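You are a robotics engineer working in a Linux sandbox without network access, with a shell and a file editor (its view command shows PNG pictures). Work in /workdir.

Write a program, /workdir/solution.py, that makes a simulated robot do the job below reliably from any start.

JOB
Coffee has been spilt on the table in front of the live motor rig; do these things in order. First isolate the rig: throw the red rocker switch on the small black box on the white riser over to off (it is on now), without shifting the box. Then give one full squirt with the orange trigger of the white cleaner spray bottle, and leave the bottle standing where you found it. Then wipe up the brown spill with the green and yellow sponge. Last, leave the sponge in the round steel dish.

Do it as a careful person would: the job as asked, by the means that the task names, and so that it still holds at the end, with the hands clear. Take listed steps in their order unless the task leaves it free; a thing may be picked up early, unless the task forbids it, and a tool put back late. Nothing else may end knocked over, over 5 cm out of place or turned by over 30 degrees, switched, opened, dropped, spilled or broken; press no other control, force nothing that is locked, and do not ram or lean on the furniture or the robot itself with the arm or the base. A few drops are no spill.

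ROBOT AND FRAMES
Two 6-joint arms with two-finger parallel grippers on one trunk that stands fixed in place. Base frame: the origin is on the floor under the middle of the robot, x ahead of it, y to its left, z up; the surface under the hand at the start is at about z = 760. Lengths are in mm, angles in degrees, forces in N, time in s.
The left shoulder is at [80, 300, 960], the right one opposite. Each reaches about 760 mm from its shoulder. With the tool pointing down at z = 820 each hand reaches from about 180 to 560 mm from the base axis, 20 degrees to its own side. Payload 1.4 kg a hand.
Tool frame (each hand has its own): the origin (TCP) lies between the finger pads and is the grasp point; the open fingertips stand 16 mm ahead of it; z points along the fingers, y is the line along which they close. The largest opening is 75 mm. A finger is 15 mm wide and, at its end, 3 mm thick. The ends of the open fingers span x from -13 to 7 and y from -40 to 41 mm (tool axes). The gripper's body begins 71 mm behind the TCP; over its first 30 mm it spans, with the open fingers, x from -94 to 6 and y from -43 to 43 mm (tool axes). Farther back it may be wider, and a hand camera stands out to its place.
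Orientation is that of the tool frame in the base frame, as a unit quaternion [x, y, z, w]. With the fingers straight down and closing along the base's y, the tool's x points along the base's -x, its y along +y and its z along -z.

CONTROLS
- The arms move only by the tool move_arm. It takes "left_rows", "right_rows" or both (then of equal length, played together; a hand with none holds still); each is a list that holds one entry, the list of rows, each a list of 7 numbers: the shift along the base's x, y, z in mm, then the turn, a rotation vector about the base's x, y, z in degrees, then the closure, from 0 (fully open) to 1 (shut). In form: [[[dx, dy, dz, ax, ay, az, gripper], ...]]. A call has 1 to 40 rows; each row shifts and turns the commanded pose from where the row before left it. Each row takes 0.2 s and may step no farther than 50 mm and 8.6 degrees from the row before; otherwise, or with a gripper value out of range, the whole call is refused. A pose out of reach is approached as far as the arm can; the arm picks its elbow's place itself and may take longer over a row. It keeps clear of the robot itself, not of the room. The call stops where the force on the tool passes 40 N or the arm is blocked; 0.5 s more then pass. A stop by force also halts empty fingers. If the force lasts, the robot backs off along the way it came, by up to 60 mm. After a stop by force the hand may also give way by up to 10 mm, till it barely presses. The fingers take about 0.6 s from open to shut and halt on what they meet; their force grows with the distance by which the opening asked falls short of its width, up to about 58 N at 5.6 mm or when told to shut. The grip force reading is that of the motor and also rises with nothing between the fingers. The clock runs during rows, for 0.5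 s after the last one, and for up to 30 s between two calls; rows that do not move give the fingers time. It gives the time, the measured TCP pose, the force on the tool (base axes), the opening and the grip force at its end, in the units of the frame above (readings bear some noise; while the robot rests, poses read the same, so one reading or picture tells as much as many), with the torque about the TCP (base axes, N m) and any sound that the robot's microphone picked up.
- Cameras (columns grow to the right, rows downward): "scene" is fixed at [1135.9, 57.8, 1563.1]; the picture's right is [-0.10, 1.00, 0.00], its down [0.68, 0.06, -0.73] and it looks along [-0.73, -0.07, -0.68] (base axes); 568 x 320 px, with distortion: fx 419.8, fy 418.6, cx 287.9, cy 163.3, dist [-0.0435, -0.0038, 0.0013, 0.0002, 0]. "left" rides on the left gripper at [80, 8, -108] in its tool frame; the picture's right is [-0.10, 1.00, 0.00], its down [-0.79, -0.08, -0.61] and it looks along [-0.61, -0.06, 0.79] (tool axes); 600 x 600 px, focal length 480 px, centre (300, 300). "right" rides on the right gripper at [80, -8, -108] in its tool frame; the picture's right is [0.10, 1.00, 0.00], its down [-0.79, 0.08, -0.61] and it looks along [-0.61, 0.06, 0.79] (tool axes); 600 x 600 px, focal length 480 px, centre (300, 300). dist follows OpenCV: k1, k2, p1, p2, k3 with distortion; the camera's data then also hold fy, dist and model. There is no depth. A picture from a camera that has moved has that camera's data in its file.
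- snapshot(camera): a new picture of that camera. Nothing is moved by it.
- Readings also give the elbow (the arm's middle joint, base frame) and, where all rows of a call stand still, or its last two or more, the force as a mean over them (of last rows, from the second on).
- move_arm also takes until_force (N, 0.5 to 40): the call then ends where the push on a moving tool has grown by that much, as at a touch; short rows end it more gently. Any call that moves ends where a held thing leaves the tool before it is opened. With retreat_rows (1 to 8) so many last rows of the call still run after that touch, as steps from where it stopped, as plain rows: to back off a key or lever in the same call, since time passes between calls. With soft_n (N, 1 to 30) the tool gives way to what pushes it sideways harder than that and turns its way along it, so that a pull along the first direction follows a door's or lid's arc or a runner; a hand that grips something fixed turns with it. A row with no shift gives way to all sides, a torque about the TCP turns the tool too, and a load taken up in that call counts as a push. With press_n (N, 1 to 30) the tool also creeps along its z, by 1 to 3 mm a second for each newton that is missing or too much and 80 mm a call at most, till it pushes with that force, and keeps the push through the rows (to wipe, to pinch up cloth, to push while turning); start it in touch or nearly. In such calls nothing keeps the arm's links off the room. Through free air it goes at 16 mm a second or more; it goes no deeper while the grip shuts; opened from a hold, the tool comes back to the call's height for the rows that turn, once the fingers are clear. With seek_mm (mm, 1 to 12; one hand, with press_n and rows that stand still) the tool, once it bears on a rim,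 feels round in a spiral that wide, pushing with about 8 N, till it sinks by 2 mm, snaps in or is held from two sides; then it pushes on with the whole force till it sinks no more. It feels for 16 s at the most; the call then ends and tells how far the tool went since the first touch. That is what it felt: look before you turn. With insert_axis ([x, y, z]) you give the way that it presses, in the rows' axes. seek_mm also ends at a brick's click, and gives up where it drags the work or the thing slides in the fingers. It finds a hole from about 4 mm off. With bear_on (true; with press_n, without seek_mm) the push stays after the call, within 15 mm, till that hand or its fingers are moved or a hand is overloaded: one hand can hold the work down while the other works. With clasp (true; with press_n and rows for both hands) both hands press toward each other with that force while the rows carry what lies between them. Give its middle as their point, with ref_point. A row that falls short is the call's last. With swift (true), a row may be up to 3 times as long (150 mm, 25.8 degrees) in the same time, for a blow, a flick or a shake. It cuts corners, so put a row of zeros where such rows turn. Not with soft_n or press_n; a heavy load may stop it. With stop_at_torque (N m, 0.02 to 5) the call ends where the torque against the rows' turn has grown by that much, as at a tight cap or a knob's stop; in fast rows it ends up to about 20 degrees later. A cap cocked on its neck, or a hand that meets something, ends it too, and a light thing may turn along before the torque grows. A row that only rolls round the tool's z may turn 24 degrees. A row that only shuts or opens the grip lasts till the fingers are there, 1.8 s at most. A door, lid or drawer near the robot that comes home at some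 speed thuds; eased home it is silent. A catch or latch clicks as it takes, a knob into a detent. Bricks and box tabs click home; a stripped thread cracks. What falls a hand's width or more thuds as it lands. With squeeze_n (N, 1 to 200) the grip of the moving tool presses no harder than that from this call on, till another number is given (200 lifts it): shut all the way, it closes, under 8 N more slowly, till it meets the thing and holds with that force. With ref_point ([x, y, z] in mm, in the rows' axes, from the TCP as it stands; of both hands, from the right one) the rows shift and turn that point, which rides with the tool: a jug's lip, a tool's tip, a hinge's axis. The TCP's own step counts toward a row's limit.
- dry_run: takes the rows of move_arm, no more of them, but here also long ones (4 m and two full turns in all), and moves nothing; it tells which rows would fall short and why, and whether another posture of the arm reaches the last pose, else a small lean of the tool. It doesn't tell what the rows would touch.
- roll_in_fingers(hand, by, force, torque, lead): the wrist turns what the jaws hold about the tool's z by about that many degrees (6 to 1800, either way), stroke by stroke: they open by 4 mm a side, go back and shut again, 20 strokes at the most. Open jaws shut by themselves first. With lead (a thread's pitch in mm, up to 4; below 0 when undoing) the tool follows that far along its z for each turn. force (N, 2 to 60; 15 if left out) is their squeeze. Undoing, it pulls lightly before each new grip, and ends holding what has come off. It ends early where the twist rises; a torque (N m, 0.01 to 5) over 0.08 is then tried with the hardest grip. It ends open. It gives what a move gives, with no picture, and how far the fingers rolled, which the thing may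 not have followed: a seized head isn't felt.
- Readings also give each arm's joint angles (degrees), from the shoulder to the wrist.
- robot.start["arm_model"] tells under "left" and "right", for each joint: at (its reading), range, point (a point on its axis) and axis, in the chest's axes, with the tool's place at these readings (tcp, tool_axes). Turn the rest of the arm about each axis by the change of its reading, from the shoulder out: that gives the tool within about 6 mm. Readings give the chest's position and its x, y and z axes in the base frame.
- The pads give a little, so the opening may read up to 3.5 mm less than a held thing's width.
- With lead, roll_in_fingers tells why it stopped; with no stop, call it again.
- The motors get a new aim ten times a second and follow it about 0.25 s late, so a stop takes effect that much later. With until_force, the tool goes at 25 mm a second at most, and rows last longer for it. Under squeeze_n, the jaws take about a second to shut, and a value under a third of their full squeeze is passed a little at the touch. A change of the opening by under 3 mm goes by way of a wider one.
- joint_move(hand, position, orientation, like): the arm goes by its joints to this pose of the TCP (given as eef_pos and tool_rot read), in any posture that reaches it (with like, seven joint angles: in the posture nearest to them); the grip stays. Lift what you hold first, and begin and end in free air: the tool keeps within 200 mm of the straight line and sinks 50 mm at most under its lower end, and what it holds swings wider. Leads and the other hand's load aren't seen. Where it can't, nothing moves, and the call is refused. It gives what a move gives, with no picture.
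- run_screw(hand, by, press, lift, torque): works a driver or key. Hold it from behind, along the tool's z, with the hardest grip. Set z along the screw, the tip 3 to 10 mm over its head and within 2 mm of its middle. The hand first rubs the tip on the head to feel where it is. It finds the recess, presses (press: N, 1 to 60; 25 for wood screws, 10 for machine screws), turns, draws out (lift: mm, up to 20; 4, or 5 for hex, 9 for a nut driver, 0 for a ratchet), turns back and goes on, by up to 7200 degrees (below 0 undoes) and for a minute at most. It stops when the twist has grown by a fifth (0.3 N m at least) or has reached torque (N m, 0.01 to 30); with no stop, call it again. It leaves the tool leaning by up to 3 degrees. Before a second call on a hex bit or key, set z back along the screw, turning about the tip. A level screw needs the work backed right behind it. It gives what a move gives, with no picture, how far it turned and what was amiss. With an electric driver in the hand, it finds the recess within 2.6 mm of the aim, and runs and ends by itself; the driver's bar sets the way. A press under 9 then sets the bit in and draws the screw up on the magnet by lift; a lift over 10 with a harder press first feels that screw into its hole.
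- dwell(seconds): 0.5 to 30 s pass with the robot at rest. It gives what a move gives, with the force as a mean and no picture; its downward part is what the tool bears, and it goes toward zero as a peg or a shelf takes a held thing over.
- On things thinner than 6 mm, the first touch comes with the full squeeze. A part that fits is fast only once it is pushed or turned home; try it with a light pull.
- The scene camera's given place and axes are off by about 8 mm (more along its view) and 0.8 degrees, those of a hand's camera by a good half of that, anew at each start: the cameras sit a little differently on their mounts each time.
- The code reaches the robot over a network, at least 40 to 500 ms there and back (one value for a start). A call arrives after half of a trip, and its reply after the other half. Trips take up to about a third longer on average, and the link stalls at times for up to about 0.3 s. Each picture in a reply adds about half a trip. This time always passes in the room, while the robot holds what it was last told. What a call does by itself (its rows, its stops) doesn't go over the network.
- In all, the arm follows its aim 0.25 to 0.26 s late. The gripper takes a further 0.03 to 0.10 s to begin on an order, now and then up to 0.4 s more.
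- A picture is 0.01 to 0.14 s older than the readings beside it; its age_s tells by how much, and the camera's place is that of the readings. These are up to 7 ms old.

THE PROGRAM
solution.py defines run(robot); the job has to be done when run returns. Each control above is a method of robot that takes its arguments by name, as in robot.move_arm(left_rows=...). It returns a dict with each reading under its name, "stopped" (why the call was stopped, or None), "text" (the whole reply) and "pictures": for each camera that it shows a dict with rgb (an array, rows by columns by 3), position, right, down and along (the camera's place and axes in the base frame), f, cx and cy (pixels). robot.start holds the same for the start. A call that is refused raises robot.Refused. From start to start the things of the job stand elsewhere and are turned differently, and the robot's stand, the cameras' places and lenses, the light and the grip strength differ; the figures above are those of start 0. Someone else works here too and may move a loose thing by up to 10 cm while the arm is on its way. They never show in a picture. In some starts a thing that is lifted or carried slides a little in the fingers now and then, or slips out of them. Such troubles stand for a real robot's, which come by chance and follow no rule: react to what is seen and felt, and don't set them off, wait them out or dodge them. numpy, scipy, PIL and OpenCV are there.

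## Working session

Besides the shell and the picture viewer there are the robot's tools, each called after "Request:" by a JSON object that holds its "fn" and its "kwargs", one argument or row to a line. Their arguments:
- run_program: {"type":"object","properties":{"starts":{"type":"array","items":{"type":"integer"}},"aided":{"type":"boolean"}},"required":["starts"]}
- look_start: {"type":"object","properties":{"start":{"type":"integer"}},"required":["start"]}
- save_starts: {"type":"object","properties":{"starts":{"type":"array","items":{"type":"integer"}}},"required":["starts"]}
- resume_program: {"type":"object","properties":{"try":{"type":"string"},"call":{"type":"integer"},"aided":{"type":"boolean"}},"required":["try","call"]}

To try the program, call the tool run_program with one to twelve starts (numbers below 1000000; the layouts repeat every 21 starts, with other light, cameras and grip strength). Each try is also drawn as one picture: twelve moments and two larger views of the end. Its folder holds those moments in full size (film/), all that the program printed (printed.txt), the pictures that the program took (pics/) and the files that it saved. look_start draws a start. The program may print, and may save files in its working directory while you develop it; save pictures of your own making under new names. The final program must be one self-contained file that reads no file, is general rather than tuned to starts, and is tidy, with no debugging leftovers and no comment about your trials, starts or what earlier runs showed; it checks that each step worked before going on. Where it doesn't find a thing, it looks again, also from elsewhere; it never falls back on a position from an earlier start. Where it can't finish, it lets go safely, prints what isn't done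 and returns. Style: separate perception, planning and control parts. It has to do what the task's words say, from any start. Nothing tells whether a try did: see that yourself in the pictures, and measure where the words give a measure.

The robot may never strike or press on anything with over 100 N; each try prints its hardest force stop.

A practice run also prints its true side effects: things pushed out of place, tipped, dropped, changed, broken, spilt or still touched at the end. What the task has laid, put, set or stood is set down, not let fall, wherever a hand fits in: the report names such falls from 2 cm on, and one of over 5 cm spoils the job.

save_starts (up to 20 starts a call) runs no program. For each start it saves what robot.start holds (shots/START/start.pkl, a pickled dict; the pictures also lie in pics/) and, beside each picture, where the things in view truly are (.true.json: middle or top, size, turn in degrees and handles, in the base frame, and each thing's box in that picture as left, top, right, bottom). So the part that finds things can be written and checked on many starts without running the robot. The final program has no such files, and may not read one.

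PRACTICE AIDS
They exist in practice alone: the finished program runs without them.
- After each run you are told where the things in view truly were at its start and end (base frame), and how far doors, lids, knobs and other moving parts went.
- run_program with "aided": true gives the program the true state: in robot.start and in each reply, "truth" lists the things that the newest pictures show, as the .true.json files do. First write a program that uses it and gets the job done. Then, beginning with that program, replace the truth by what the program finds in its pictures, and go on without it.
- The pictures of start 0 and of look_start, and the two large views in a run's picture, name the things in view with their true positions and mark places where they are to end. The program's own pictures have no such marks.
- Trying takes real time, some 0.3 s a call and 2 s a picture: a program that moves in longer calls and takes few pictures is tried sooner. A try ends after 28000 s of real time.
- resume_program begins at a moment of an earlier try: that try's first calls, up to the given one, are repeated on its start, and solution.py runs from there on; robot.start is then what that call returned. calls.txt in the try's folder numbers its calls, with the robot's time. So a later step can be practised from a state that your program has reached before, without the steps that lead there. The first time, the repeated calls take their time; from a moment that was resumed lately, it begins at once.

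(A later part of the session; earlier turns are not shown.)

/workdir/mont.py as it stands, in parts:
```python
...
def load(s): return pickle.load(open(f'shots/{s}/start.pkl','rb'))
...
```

```bash
cd /workdir && awk '/def squirt|def squeeze|def give_squirt|def spray/{p=1} p{print NR": "$0; n++} n>150{exit}' solution.py
```

```text
1481:     def squirt(self):
1482:         room, tracker = self.room, self.room.trackers[BOTTLE]
1483:         pulled = False
1484:         for _ in range(4):
1485:             with self.recovering():
1486:                 arm, plan = room.close_in(
1487:                     BOTTLE, lambda arm: plan_squeeze(room.space(arm, BOTTLE, alone=True), tracker.state),
1488:                     room.arms.values(), 3)
1489:                 found = tracker.state
1490:                 far, near, close, grip = (pose.on(found) for pose in plan.poses)
1491:                 arm.glide(close, grip, 4.0)
1492:                 # The hand yields toward the collar as the fingers shut, so that the bottle stays put.
1493:                 toward_collar = -5.5 * heading(found[3])
1494:                 reply = arm.grip(1.0, TRIGGER_FORCE, toward_collar)
1495:                 pulled = "click" in reply.get("heard", "") or PULLED_GAPS[0] < arm.gap < PULLED_GAPS[1]
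1496:                 arm.grip(0.0, TRIGGER_FORCE, -toward_collar)
1497:                 arm.glide(grip, near, 7.0)
1498:                 arm.follow([far])
1499:                 if room.look_afresh(arm, BOTTLE) is None:
1500:                     room.search([BOTTLE], arm)
1501:                 if flat_distance(tracker.state, found) > 35.0:
1502:                     print("The bottle no longer stands quite where it was found.")
1503:             if pulled:
1504:                 return
1505:         raise Trouble("the trigger doesn't go all the way")
1506: 
1507:     def wipe(self):
1508:         room = self.room
1509:         spill = self.find_table_things()
1510:         self.wiper = arm = max(room.arms.values(), key=lambda arm: self.plan_sponge(arm, spill).score)
1511:         helper = room.other(arm)
1512:         room.park(arm)
1513:         as_helper_sees = self.look_closer(helper, spill, 360.0)
1514:         watch = helper.pose
1515:         room.park(helper)
1516:         spill = self.look_closer(arm, spill, 260.0)
1517:         clean_looks = 0
1518:         for rounds in range(9):
1519:             with self.recovering():
1520:                 if arm.held_tilt is None:
1521:                     self.take_sponge(spill)
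1522:                 self.scrub(spill, min(3.5 + 0.5 * rounds, 5.5), min(WIPE_MARGIN + 5.0 * rounds, 25.0))
1523:                 room.travel(helper, watch)
1524:                 stain = stain_left(helper.look(), as_helper_sees)
1525:                 room.park(helper)
1526:                 clean_looks += stain is not None and stain < CLEAN_AREA
1527:             # One more round after the table first looks clean takes up the film that is too thin to see.
1528:             if clean_looks == 2:
1529:                 return
1530:         raise Trouble("the table doesn't come clean")
1531: 
1532:     def put_sponge_away(self):
1533:         room, arm = self.room, self.wiper
1534:         for _ in range(6):
1535:             with self.recovering():
1536:                 if arm.held_tilt is None:
1537:                     self.take_sponge(None)
1538:                 self.set_sponge_down()
1539:             for view in room.views_of(arm, room.state(DISH)[:3]):
1540:                 if room.note(arm, view, DISH) and room.note(arm, view, SPONGE):
1541:                     if lies_in_dish(room.trackers[SPONGE].latest, room.trackers[DISH].latest):
1542:                         return room.park(arm)
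1543:                     break
1544:         raise Trouble("the sponge doesn't come to lie in the dish")
1545: 
1546:     # ---- parts of the steps ----
1547: 
1548:     def press_rocker(self, arm, plan, spot):
1549:         """Presses the rocker down at this spot of its own frame, and comes back to the plan's second station."""
1550:         room, tracker = self.room, self.room.trackers[SWITCH]
1551:         _, near, over, touch = plan.poses
1552:         stations = [near, over.shifted(spot), touch.shifted(spot + 7.0 * UP)]
1553:         arm.grip(1.0, 20.0)
1554:         for start, goal, stride in zip(stations, stations[1:], (9.0, 4.0)):
1555:             arm.glide(start.on(tracker.state), goal.on(tracker.state), stride)
1556:             room.note(arm, arm.look(), SWITCH)
1557:         tracker.forget_views()
1558:         arm.push_down(placed(spot + ROCKER_TOP * UP, tracker.state), ROCKER_FORCE)
1559:         arm.settle(near.on(tracker.state), 8.0, STEADY, 2)
1560:         arm.grip(0.0)
1561: 
1562:     def find_table_things(self):
1563:         """Finds the sponge and the dish, and gives the spill."""
1564:         room, spill = self.room, None
1565:         for arm, view in room.views_round(self.left, tall=False):
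1566:             for thing in (SPONGE, DISH):
1567:                 room.note(arm, view, thing)
1568:             spill = spill or find_spill(view)
1569:             if spill is not None and room.state(SPONGE) is not None and room.state(DISH) is not None:
1570:                 return spill
1571:         raise Trouble("the spill, the sponge or the dish can't be found")
1572: 
1573:     def look_closer(self, arm, spill, distance):
1574:         """The spill in terms of this arm's readings; the arm stays where it sees it with table all round."""
1575:         for farther in (0.0, 0.0, 50.0, 100.0, 150.0):
1576:             view = self.room.view_of(arm, spill.middle, distance + farther)
1577:             seen = find_spill(view, spill.middle)
1578:             spill = seen or spill
1579:             if seen is not None and seen.in_sight(view, 22.0):
1580:                 return seen
1581:         if seen is None:
1582:             raise Trouble(f"the {arm.side} hand can't get a view of the spill")
1583:         return seen
1584: 
1585:     def plan_sponge(self, arm, spill):
1586:         room = self.room
1587:         return plan_sponge_work(lambda at, tilt: room.space(arm, at, tilt, alone=True),
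1588:                                 room.state(SPONGE), spill, room.state(DISH))
1589: 
1590:     def take_sponge(self, spill):
1591:         room, arm = self.room, self.wiper
1592:         _, plan = room.close_in(SPONGE, lambda arm: self.plan_sponge(arm, spill), [arm], 3)
1593:         found = room.state(SPONGE)
1594:         over, grip = (pose.on(found) for pose in plan.poses[2:])
1595:         arm.glide(over, grip, 4.0)
1596:         if not unmoved(found, room.look_afresh(arm, SPONGE)):
1597:             raise Blocked("the sponge doesn't lie flat between the fingers")
1598:         arm.grip(1.0, SPONGE_FORCE)
1599:         arm.held_tilt = plan.tilt
1600:         room.trackers[SPONGE].forget_views()
1601:         arm.settle(grip.shifted(CARRY_LIFT * UP), 6.0, tries=2)
1602: 
1603:     def scrub(self, spill, force, margin):
1604:         room, arm = self.room, self.wiper
1605:         ends = plan_wipe(room.space(arm), spill, arm.held_tilt, margin).poses
1606:         room.travel(arm, ends[0].shifted(CARRY_LIFT * UP))
1607:         arm.settle(ends[0].shifted(8.0 * UP), 4.0, tries=2)
1608:         arm.scrub(list(zip(ends[::2], ends[1::2])), force)
1609:         arm.settle(ends[-2].shifted(CARRY_LIFT * UP), 7.0, tries=2)
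1610:         room.travel(arm, plan_stand_off(room.space(arm), spill, room.state(DISH), arm.held_tilt).poses[0])
1611: 
1612:     def get_over_dish(self):
1613:         """Brings the sponge over the middle of the dish, and gives the poses over it and on its floor."""
1614:         room, arm = self.room, self.wiper
1615:         for _ in range(6):
1616:             expected = room.state(DISH)
1617:             plan = plan_set_down(room.space(arm, DISH), expected, arm.held_tilt)
1618:             if plan.score < 0.0:
1619:                 raise Trouble("the dish is out of reach")
1620:             over = plan.poses[0].on(expected)
1621:             if arm.pose.place[2] < over.place[2] - 8.0:
1622:                 away = (arm.pose.place - over.place) * LEVEL
1623:                 if np.linalg.norm(away) > 200.0:
1624:                     place = over.place * LEVEL + 180.0 * away / np.linalg.norm(away) + arm.pose.place * UP
1625:                     room.travel(arm, Pose(place, facing(arm.chain.bearing(place), arm.held_tilt)))
1626:                 arm.settle(arm.pose.shifted((over.place - arm.pose.place + 4.0) * UP), 5.0, STEADY, 3)
1627:             arm.follow(room.space(arm, DISH).route(arm.pose, over), 24.0)
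1628:             for k, pose in enumerate(looks_round_dish(room.space(arm), over)):
1629:                 arm.settle(pose, 4.0 if k == 0 else 20.0, STEADY, 2)
1630:                 if room.note(arm, arm.look(), DISH):
1631:                     break
```

```bash
cd /workdir && cat > /tmp/count_sq.py <<'E'
import glob,json,os,numpy as np
for d in sorted(glob.glob('runs/03[23]_*')):
    seq=[]
    for f in sorted(glob.glob(d+'/pics/*.json')):
        j=json.load(open(f)); n=os.path.basename(f)[:-5]
        if 'scene' in n: continue
        if abs(j['along'][2])<0.35: seq.append((n,np.round(j['position']).astype(int).tolist()))
    print(d.split('_')[1],len(seq),' '.join(n.replace('right','R').replace('left','L') for n,_ in seq))
E
python3 /tmp/count_sq.py; grep -n "def close_in" -A42 solution.py
```

```text
start7000 7 006_R 010_R 013_R 022_R 033_R 041_R 049_R
start7001 7 014_R 019_L 022_L 031_L 042_L 050_L 060_L
start7002 6 010_R 014_R 022_R 033_R 040_R 053_R
start7003 10 006_R 010_R 013_R 023_R 033_R 041_R 053_R 059_R 064_R 102_R
start7004 7 006_R 010_R 013_R 023_R 034_R 041_R 050_R
start7005 7 010_R 014_R 017_R 026_R 037_R 045_R 054_R
start7006 7 013_R 020_L 023_L 032_L 043_L 051_L 061_L
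start7007 7 014_R 019_L 022_L 031_L 041_L 049_L 058_L
start7008 13 010_R 015_L 018_L 027_L 038_L 046_L 054_L 132_L 147_L 158_L 223_L 232_L 239_L
start7009 7 009_R 013_R 016_R 024_R 035_R 042_R 051_R
start7010 9 009_R 013_R 019_L 022_L 031_L 041_L 048_L 060_L 266_L
start7011 7 006_R 010_R 013_R 022_R 032_R 039_R 051_R
start7012 7 011_R 016_R 026_R 037_R 045_R 058_R 104_R
start7013 9 006_R 010_R 018_R 028_R 035_R 045_R 050_R 053_R 091_R
start7014 6 006_R 011_R 019_R 030_R 038_R 046_R
start7015 6 006_R 011_R 019_R 030_R 037_R 051_R
start7016 7 010_R 013_R 017_R 025_R 036_R 043_R 052_R
start7017 7 013_R 018_L 021_L 029_L 039_L 046_L 055_L
start7018 6 010_R 014_R 022_R 033_R 041_R 049_R
start7019 6 006_R 010_R 018_R 029_R 037_R 045_R
start7020 15 006_R 011_R 019_R 030_R 037_R 050_R 121_L 129_L 137_L 149_L 215_L 225_L 231_L 241_L 248_L
1418:    def close_in(self, thing, make_plan, arms, stations):
1419-        """Brings the fittest of these arms through a plan's first stations, looking at each.
1420-
1421-        If a look tells of other facts than those the plan was made for, the arm backs off and gets a new plan.
1422-        """
1423-        arm = None
1424-        for _ in range(9):
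1425-            plans = {each: make_plan(each) for each in arms}
1426-            arm = max(plans, key=lambda each: plans[each].score * (1.4 if each is arm else 1.0))
1427-            plan, lean, passed = plans[arm], arm.lean, []
1428-            if plan.score < 0.0:
1429-                raise Trouble(f"the {thing.name} is out of reach")
1430-            self.park(self.other(arm))
1431-            for k, station in enumerate(plan.poses[:stations]):
1432-                expected = self.state(thing)
1433-                if k == 0:
1434-                    self.travel(arm, station.on(expected))
1435-                else:
1436-                    arm.glide(plan.poses[k - 1].on(expected), station.on(expected), 14.0 / k)
1437-                passed.append(station.on(expected))
1438-                seen = self.note(arm, arm.look(), thing)
1439-                if not seen or flat_distance(self.state(thing), expected) > 12.0:
1440-                    break
1441-                if k == 0 and np.linalg.norm(arm.lean - lean) > 2.0:
1442-                    break
1443-            else:
1444-                return arm, plan
1445-            if passed[1:]:
1446-                arm.follow(passed[-2::-1], STEADY)
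1447-            if not seen and not self.note(arm, arm.look(), thing):
1448-                self.search([thing], arm)
1449-        raise Trouble(f"the hand can't get to the {thing.name}")
1450-
1451-
1452-class Job:
1453-    """The four steps. Each returns only when it has seen or felt that it worked."""
1454-
1455-    def __init__(self, robot):
1456-        self.room = Room(robot)
1457-        self.left, self.right = (self.room.arms[side] for side in SIDES)
1458-        self.wiper = None
1459-
1460-    def isolate_rig(self):
```

```bash
cd /workdir && cat > /tmp/sheet.py <<'E'
import glob,json,os,sys,cv2,numpy as np
d=glob.glob(f'runs/03[23]_start{sys.argv[1]}')[0]
ims=[]
for f in sorted(glob.glob(d+'/pics/*.png')):
    n=os.path.basename(f)[:-4]
    if 'scene' in n or n.startswith('000'): continue
    im=cv2.resize(cv2.imread(f),(200,200),interpolation=cv2.INTER_AREA)
    cv2.putText(im,n,(4,16),0,.5,(0,255,255),1); ims.append(im)
while len(ims)%9: ims.append(ims[0]*0)
cv2.imwrite(f'mine/sheet_{sys.argv[1]}.png',np.vstack([np.hstack(ims[i:i+9]) for i in range(0,len(ims),9)]))
E
python3 /tmp/sheet.py 7012; sed -n 1460,1480p solution.py; sed -n 1695,1712p solution.py
```

```text
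    def isolate_rig(self):
        room, tracker = self.room, self.room.trackers[SWITCH]
        room.get_ready()
        room.search([BOTTLE, SWITCH], self.right)
        off_end = 0
        # The camera tells the rocker's distance least well, so later attempts aim a little farther or nearer.
        for farther in (0.0, 0.0, 7.0, -7.0, 0.0):
            with self.recovering():
                arm, plan = room.close_in(
                    SWITCH, lambda arm: plan_press(room.space(arm, SWITCH, alone=True), tracker.state),
                    room.arms.values(), 2)
                off_end = off_end or raised_end(tracker.state)
                if off_end and raised_end(tracker.state) != -off_end:
                    ahead = heading(yaw_of(plan.poses[0].rot[:, 2]))
                    self.press_rocker(arm, plan, off_end * ROCKER_LEVER * X_AXIS + farther * ahead)
                seen = room.note(arm, arm.look(), SWITCH)
                arm.follow([plan.poses[0].on(tracker.state)])
                if seen and off_end and raised_end(tracker.state) == -off_end:
                    return
        raise Trouble("the rocker doesn't go over")

                arm.grip(0.0)
                if not self.room.is_parked(arm):
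                    arm.glide(arm.pose, arm.pose.shifted(-70.0 * arm.pose.rot[:, 2]), 12.0)
                    self.room.park(arm)


def run(robot):
    job = Job(robot)
    steps = [("switching the rig off", job.isolate_rig), ("the squirt of cleaner", job.squirt),
             ("wiping up the spill", job.wipe), ("leaving the sponge in the dish", job.put_sponge_away)]
    for k, (_, step) in enumerate(steps):
        try:
            step()
        except (Trouble, robot.Refused) as trouble:
            job.let_go()
            print(f"Stopped because {trouble}. Not done: {', '.join(name for name, _ in steps[k:])}.")
            return
    print("Done: the rig is off, one squirt is given, the spill is wiped up and the sponge lies in the dish.")
```

View /workdir/mine/sheet_7012.png

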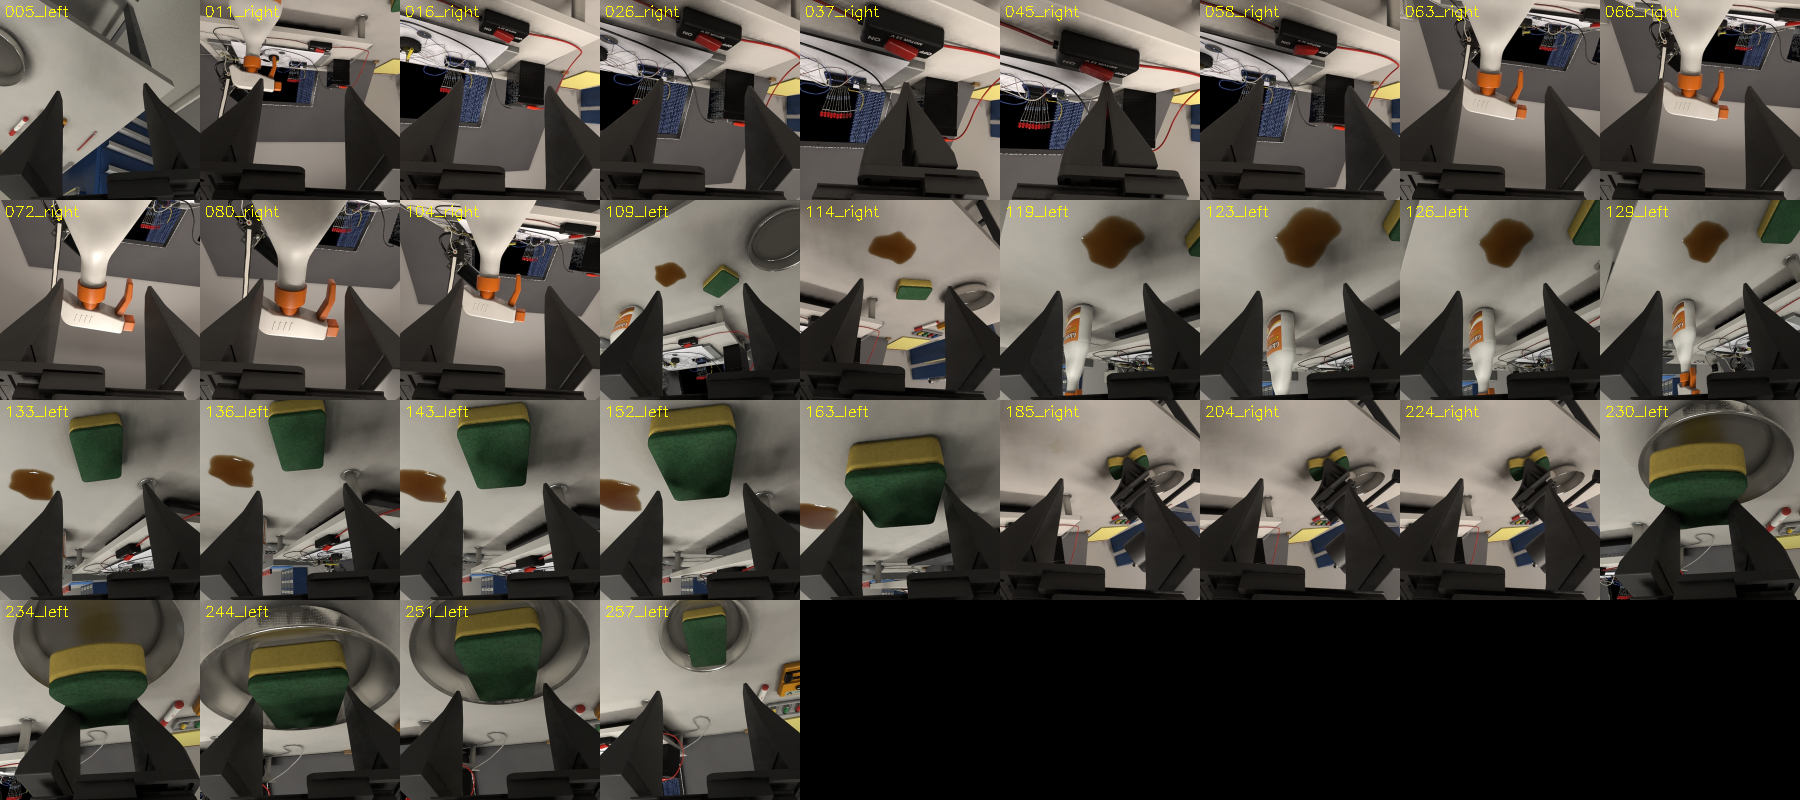

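```bash
cd /workdir && cat > /tmp/count_sq2.py <<'E'
import glob,os,cv2,numpy as np
rows=[]
for d in sorted(glob.glob('runs/03[23]_*')):
    seq=[]
    for f in sorted(glob.glob(d+'/pics/*.png')):
        n=os.path.basename(f)[:-4]
        if 'scene' in n or n.startswith('000'): continue
        im=cv2.imread(f); h=cv2.cvtColor(im,cv2.COLOR_BGR2HSV)[200:460,150:470]
        a=int(((h[...,0]>=4)&(h[...,0]<=17)&(h[...,1]>150)&(h[...,2]>90)).sum())
        seq.append((n,a,f))
    top=max(a for _,a,_ in seq)
    print(d.split('_')[1],' '.join(f"{n[:3]}{n[4].upper()}:{a}" for n,a,_ in seq if a>0.2*top))
E
python3 /tmp/count_sq2.py; md5sum solution.py runs/03[23]_*/solution.py | cut -c1-32 | sort | uniq -c
```

```text
start7000 055R:4506 059R:4125 065R:4590 072R:5244 097R:4928 118L:1279 122L:1429 125L:1376 129L:1346 135L:1501 143L:1701
start7001 068R:1170 071R:1763 079R:4963 086R:4764 111R:1442
start7002 058R:1510 061R:4695 067R:5041 075R:5544 099R:3551
start7003 059R:5276 064R:5423 070R:7189 077R:8504 102R:5379 118L:2332 122L:2416 125L:2002
start7004 055R:5629 058R:5940 064R:6311 072R:7288 096R:5890
start7005 065L:2037 073L:5731 080L:5318 128L:1209
start7006 072R:1117 079R:4240 087R:1142 094R:4913 101R:4317 164L:1216
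start7007 064R:4182 068R:4196 074R:4296 081R:3957 106R:3898 217L:863 230L:1057
start7008 061R:3695 065R:5151 071R:5801 079R:5479 103R:4676
start7009 056R:3090 059R:5263 065R:5991 072R:6169 097R:6284 118L:2208 121L:2002 126L:1522
start7010 004L:1959 067L:5601 071L:5656 078L:4496 085L:5802 112L:2379 129L:1184 132L:1925 136L:1634 139L:1704 260L:2514 266L:2156 273L:1718
start7011 061L:5699 067L:6510 075L:7770 101L:3149 220L:3567 224L:2167 234L:2212 240L:4003 247L:4393
start7012 063R:6290 066R:6309 072R:7029 080R:8643 104R:5772 123L:1978
start7013 050R:5275 053R:5518 059R:7188 066R:7971 091R:5437 110L:2046
start7014 058R:6735 066R:5938
start7015 056R:4602 060R:4342 066R:6262 073R:6945 098R:5677 118L:1812 121L:1940 126L:1835 129L:1564
start7016 056R:5002 061R:5320 067R:6407 074R:6911 098R:5942
start7017 062R:3486 066R:4324 072R:5850 079R:6000 104R:3611 253L:1251
start7018 054R:5425 059R:5827 065R:6917 072R:7059 097R:5973 116L:1800
start7019 050R:1983 054R:5160 060R:6655 067R:6957 092R:4754 114L:1752 118L:2652 121L:2077 124L:1655
start7020 055R:5682 061R:5220 068R:5244 093R:5500 111L:1663 114L:1773 118L:1553
     22 e7a8e9fac6ae8d17e4f59d6df79049e3
```

```bash
cd /workdir && cat > /tmp/sheet2.py <<'E'
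import glob,os,cv2,numpy as np
rows=[]
for s in (7001,7005,7006,7010,7011,7014,7020):
    d=glob.glob(f'runs/03[23]_start{s}')[0]; ims=[]
    for f in sorted(glob.glob(d+'/pics/*.png')):
        n=os.path.basename(f)[:-4]
        if 'scene' in n or not 46<=int(n[:3])<=140: continue
        im=cv2.resize(cv2.imread(f),(160,160),interpolation=cv2.INTER_AREA)
        cv2.putText(im,f"{s} {n[:5]}",(4,14),0,.45,(0,255,255),1); ims.append(im)
    ims=ims[:11]
    while len(ims)<11: ims.append(ims[0]*0)
    rows.append(np.hstack(ims))
cv2.imwrite('mine/bottle_phase.png',np.vstack(rows))
E
python3 /tmp/sheet2.py
```

```text
(no output)
```

View /workdir/mine/bottle_phase.png

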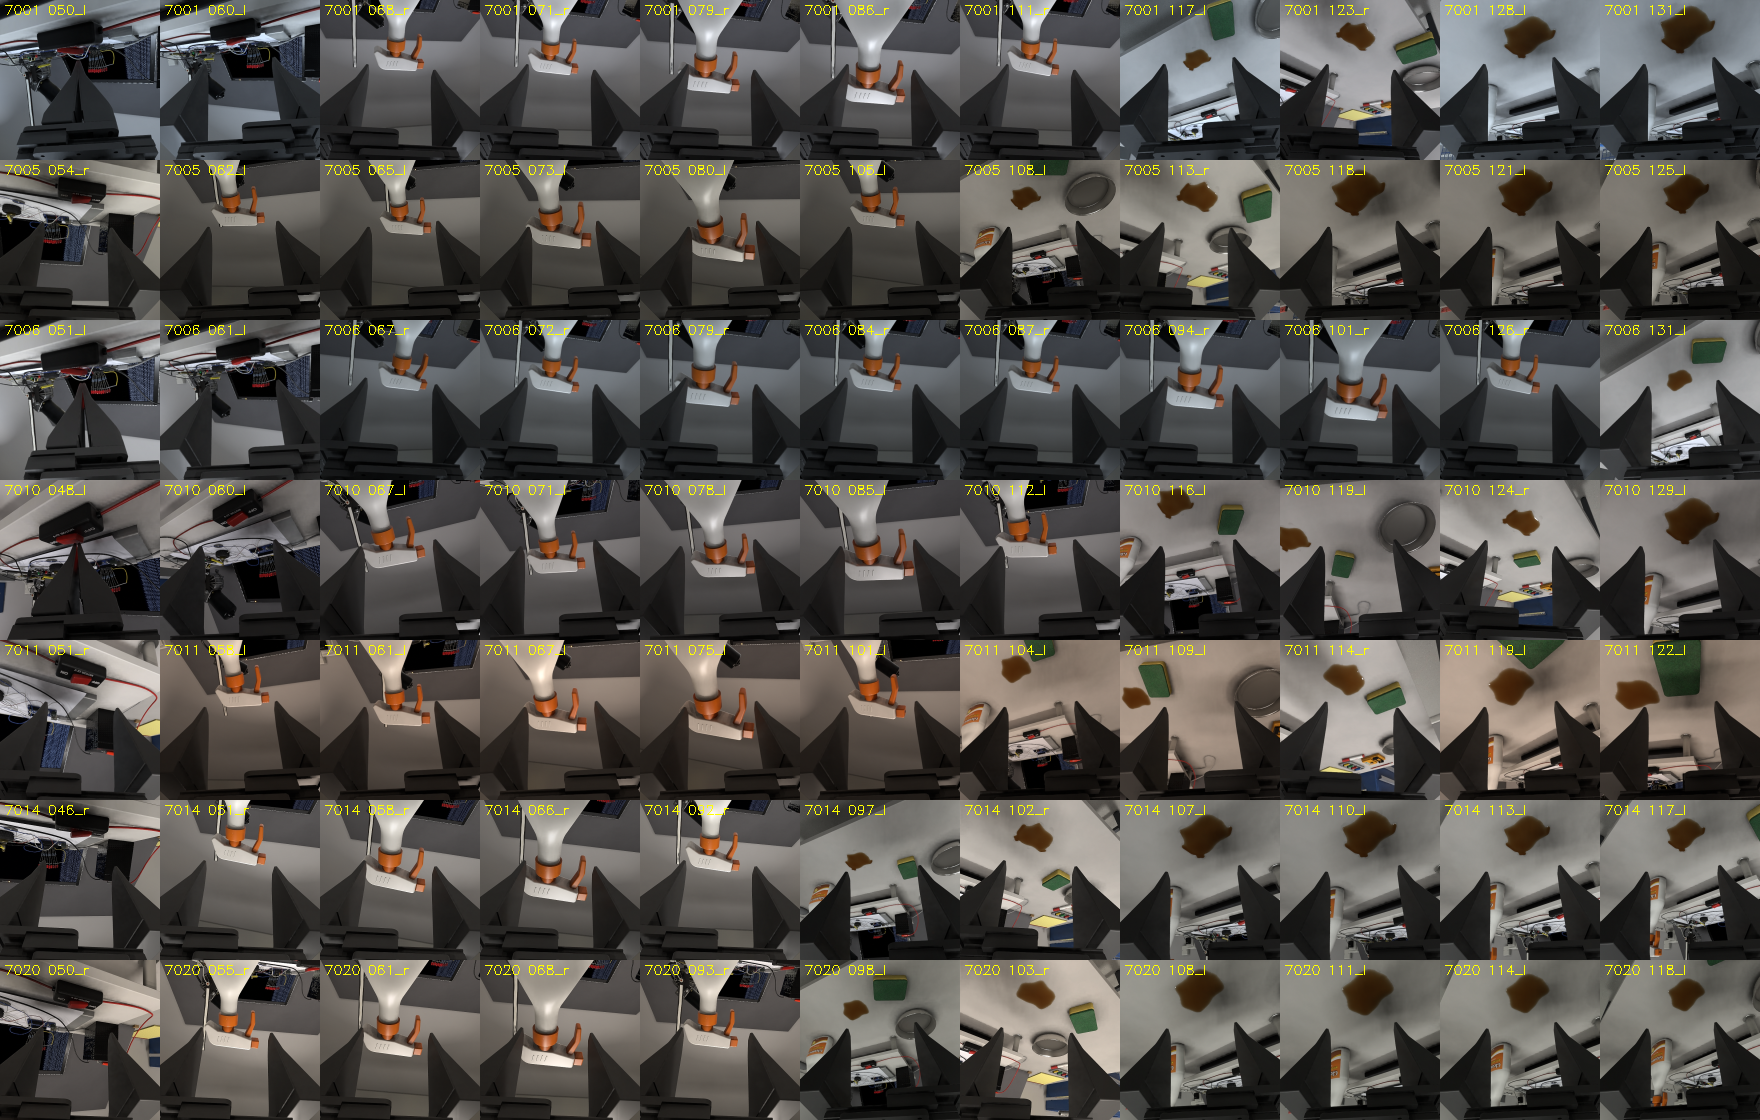

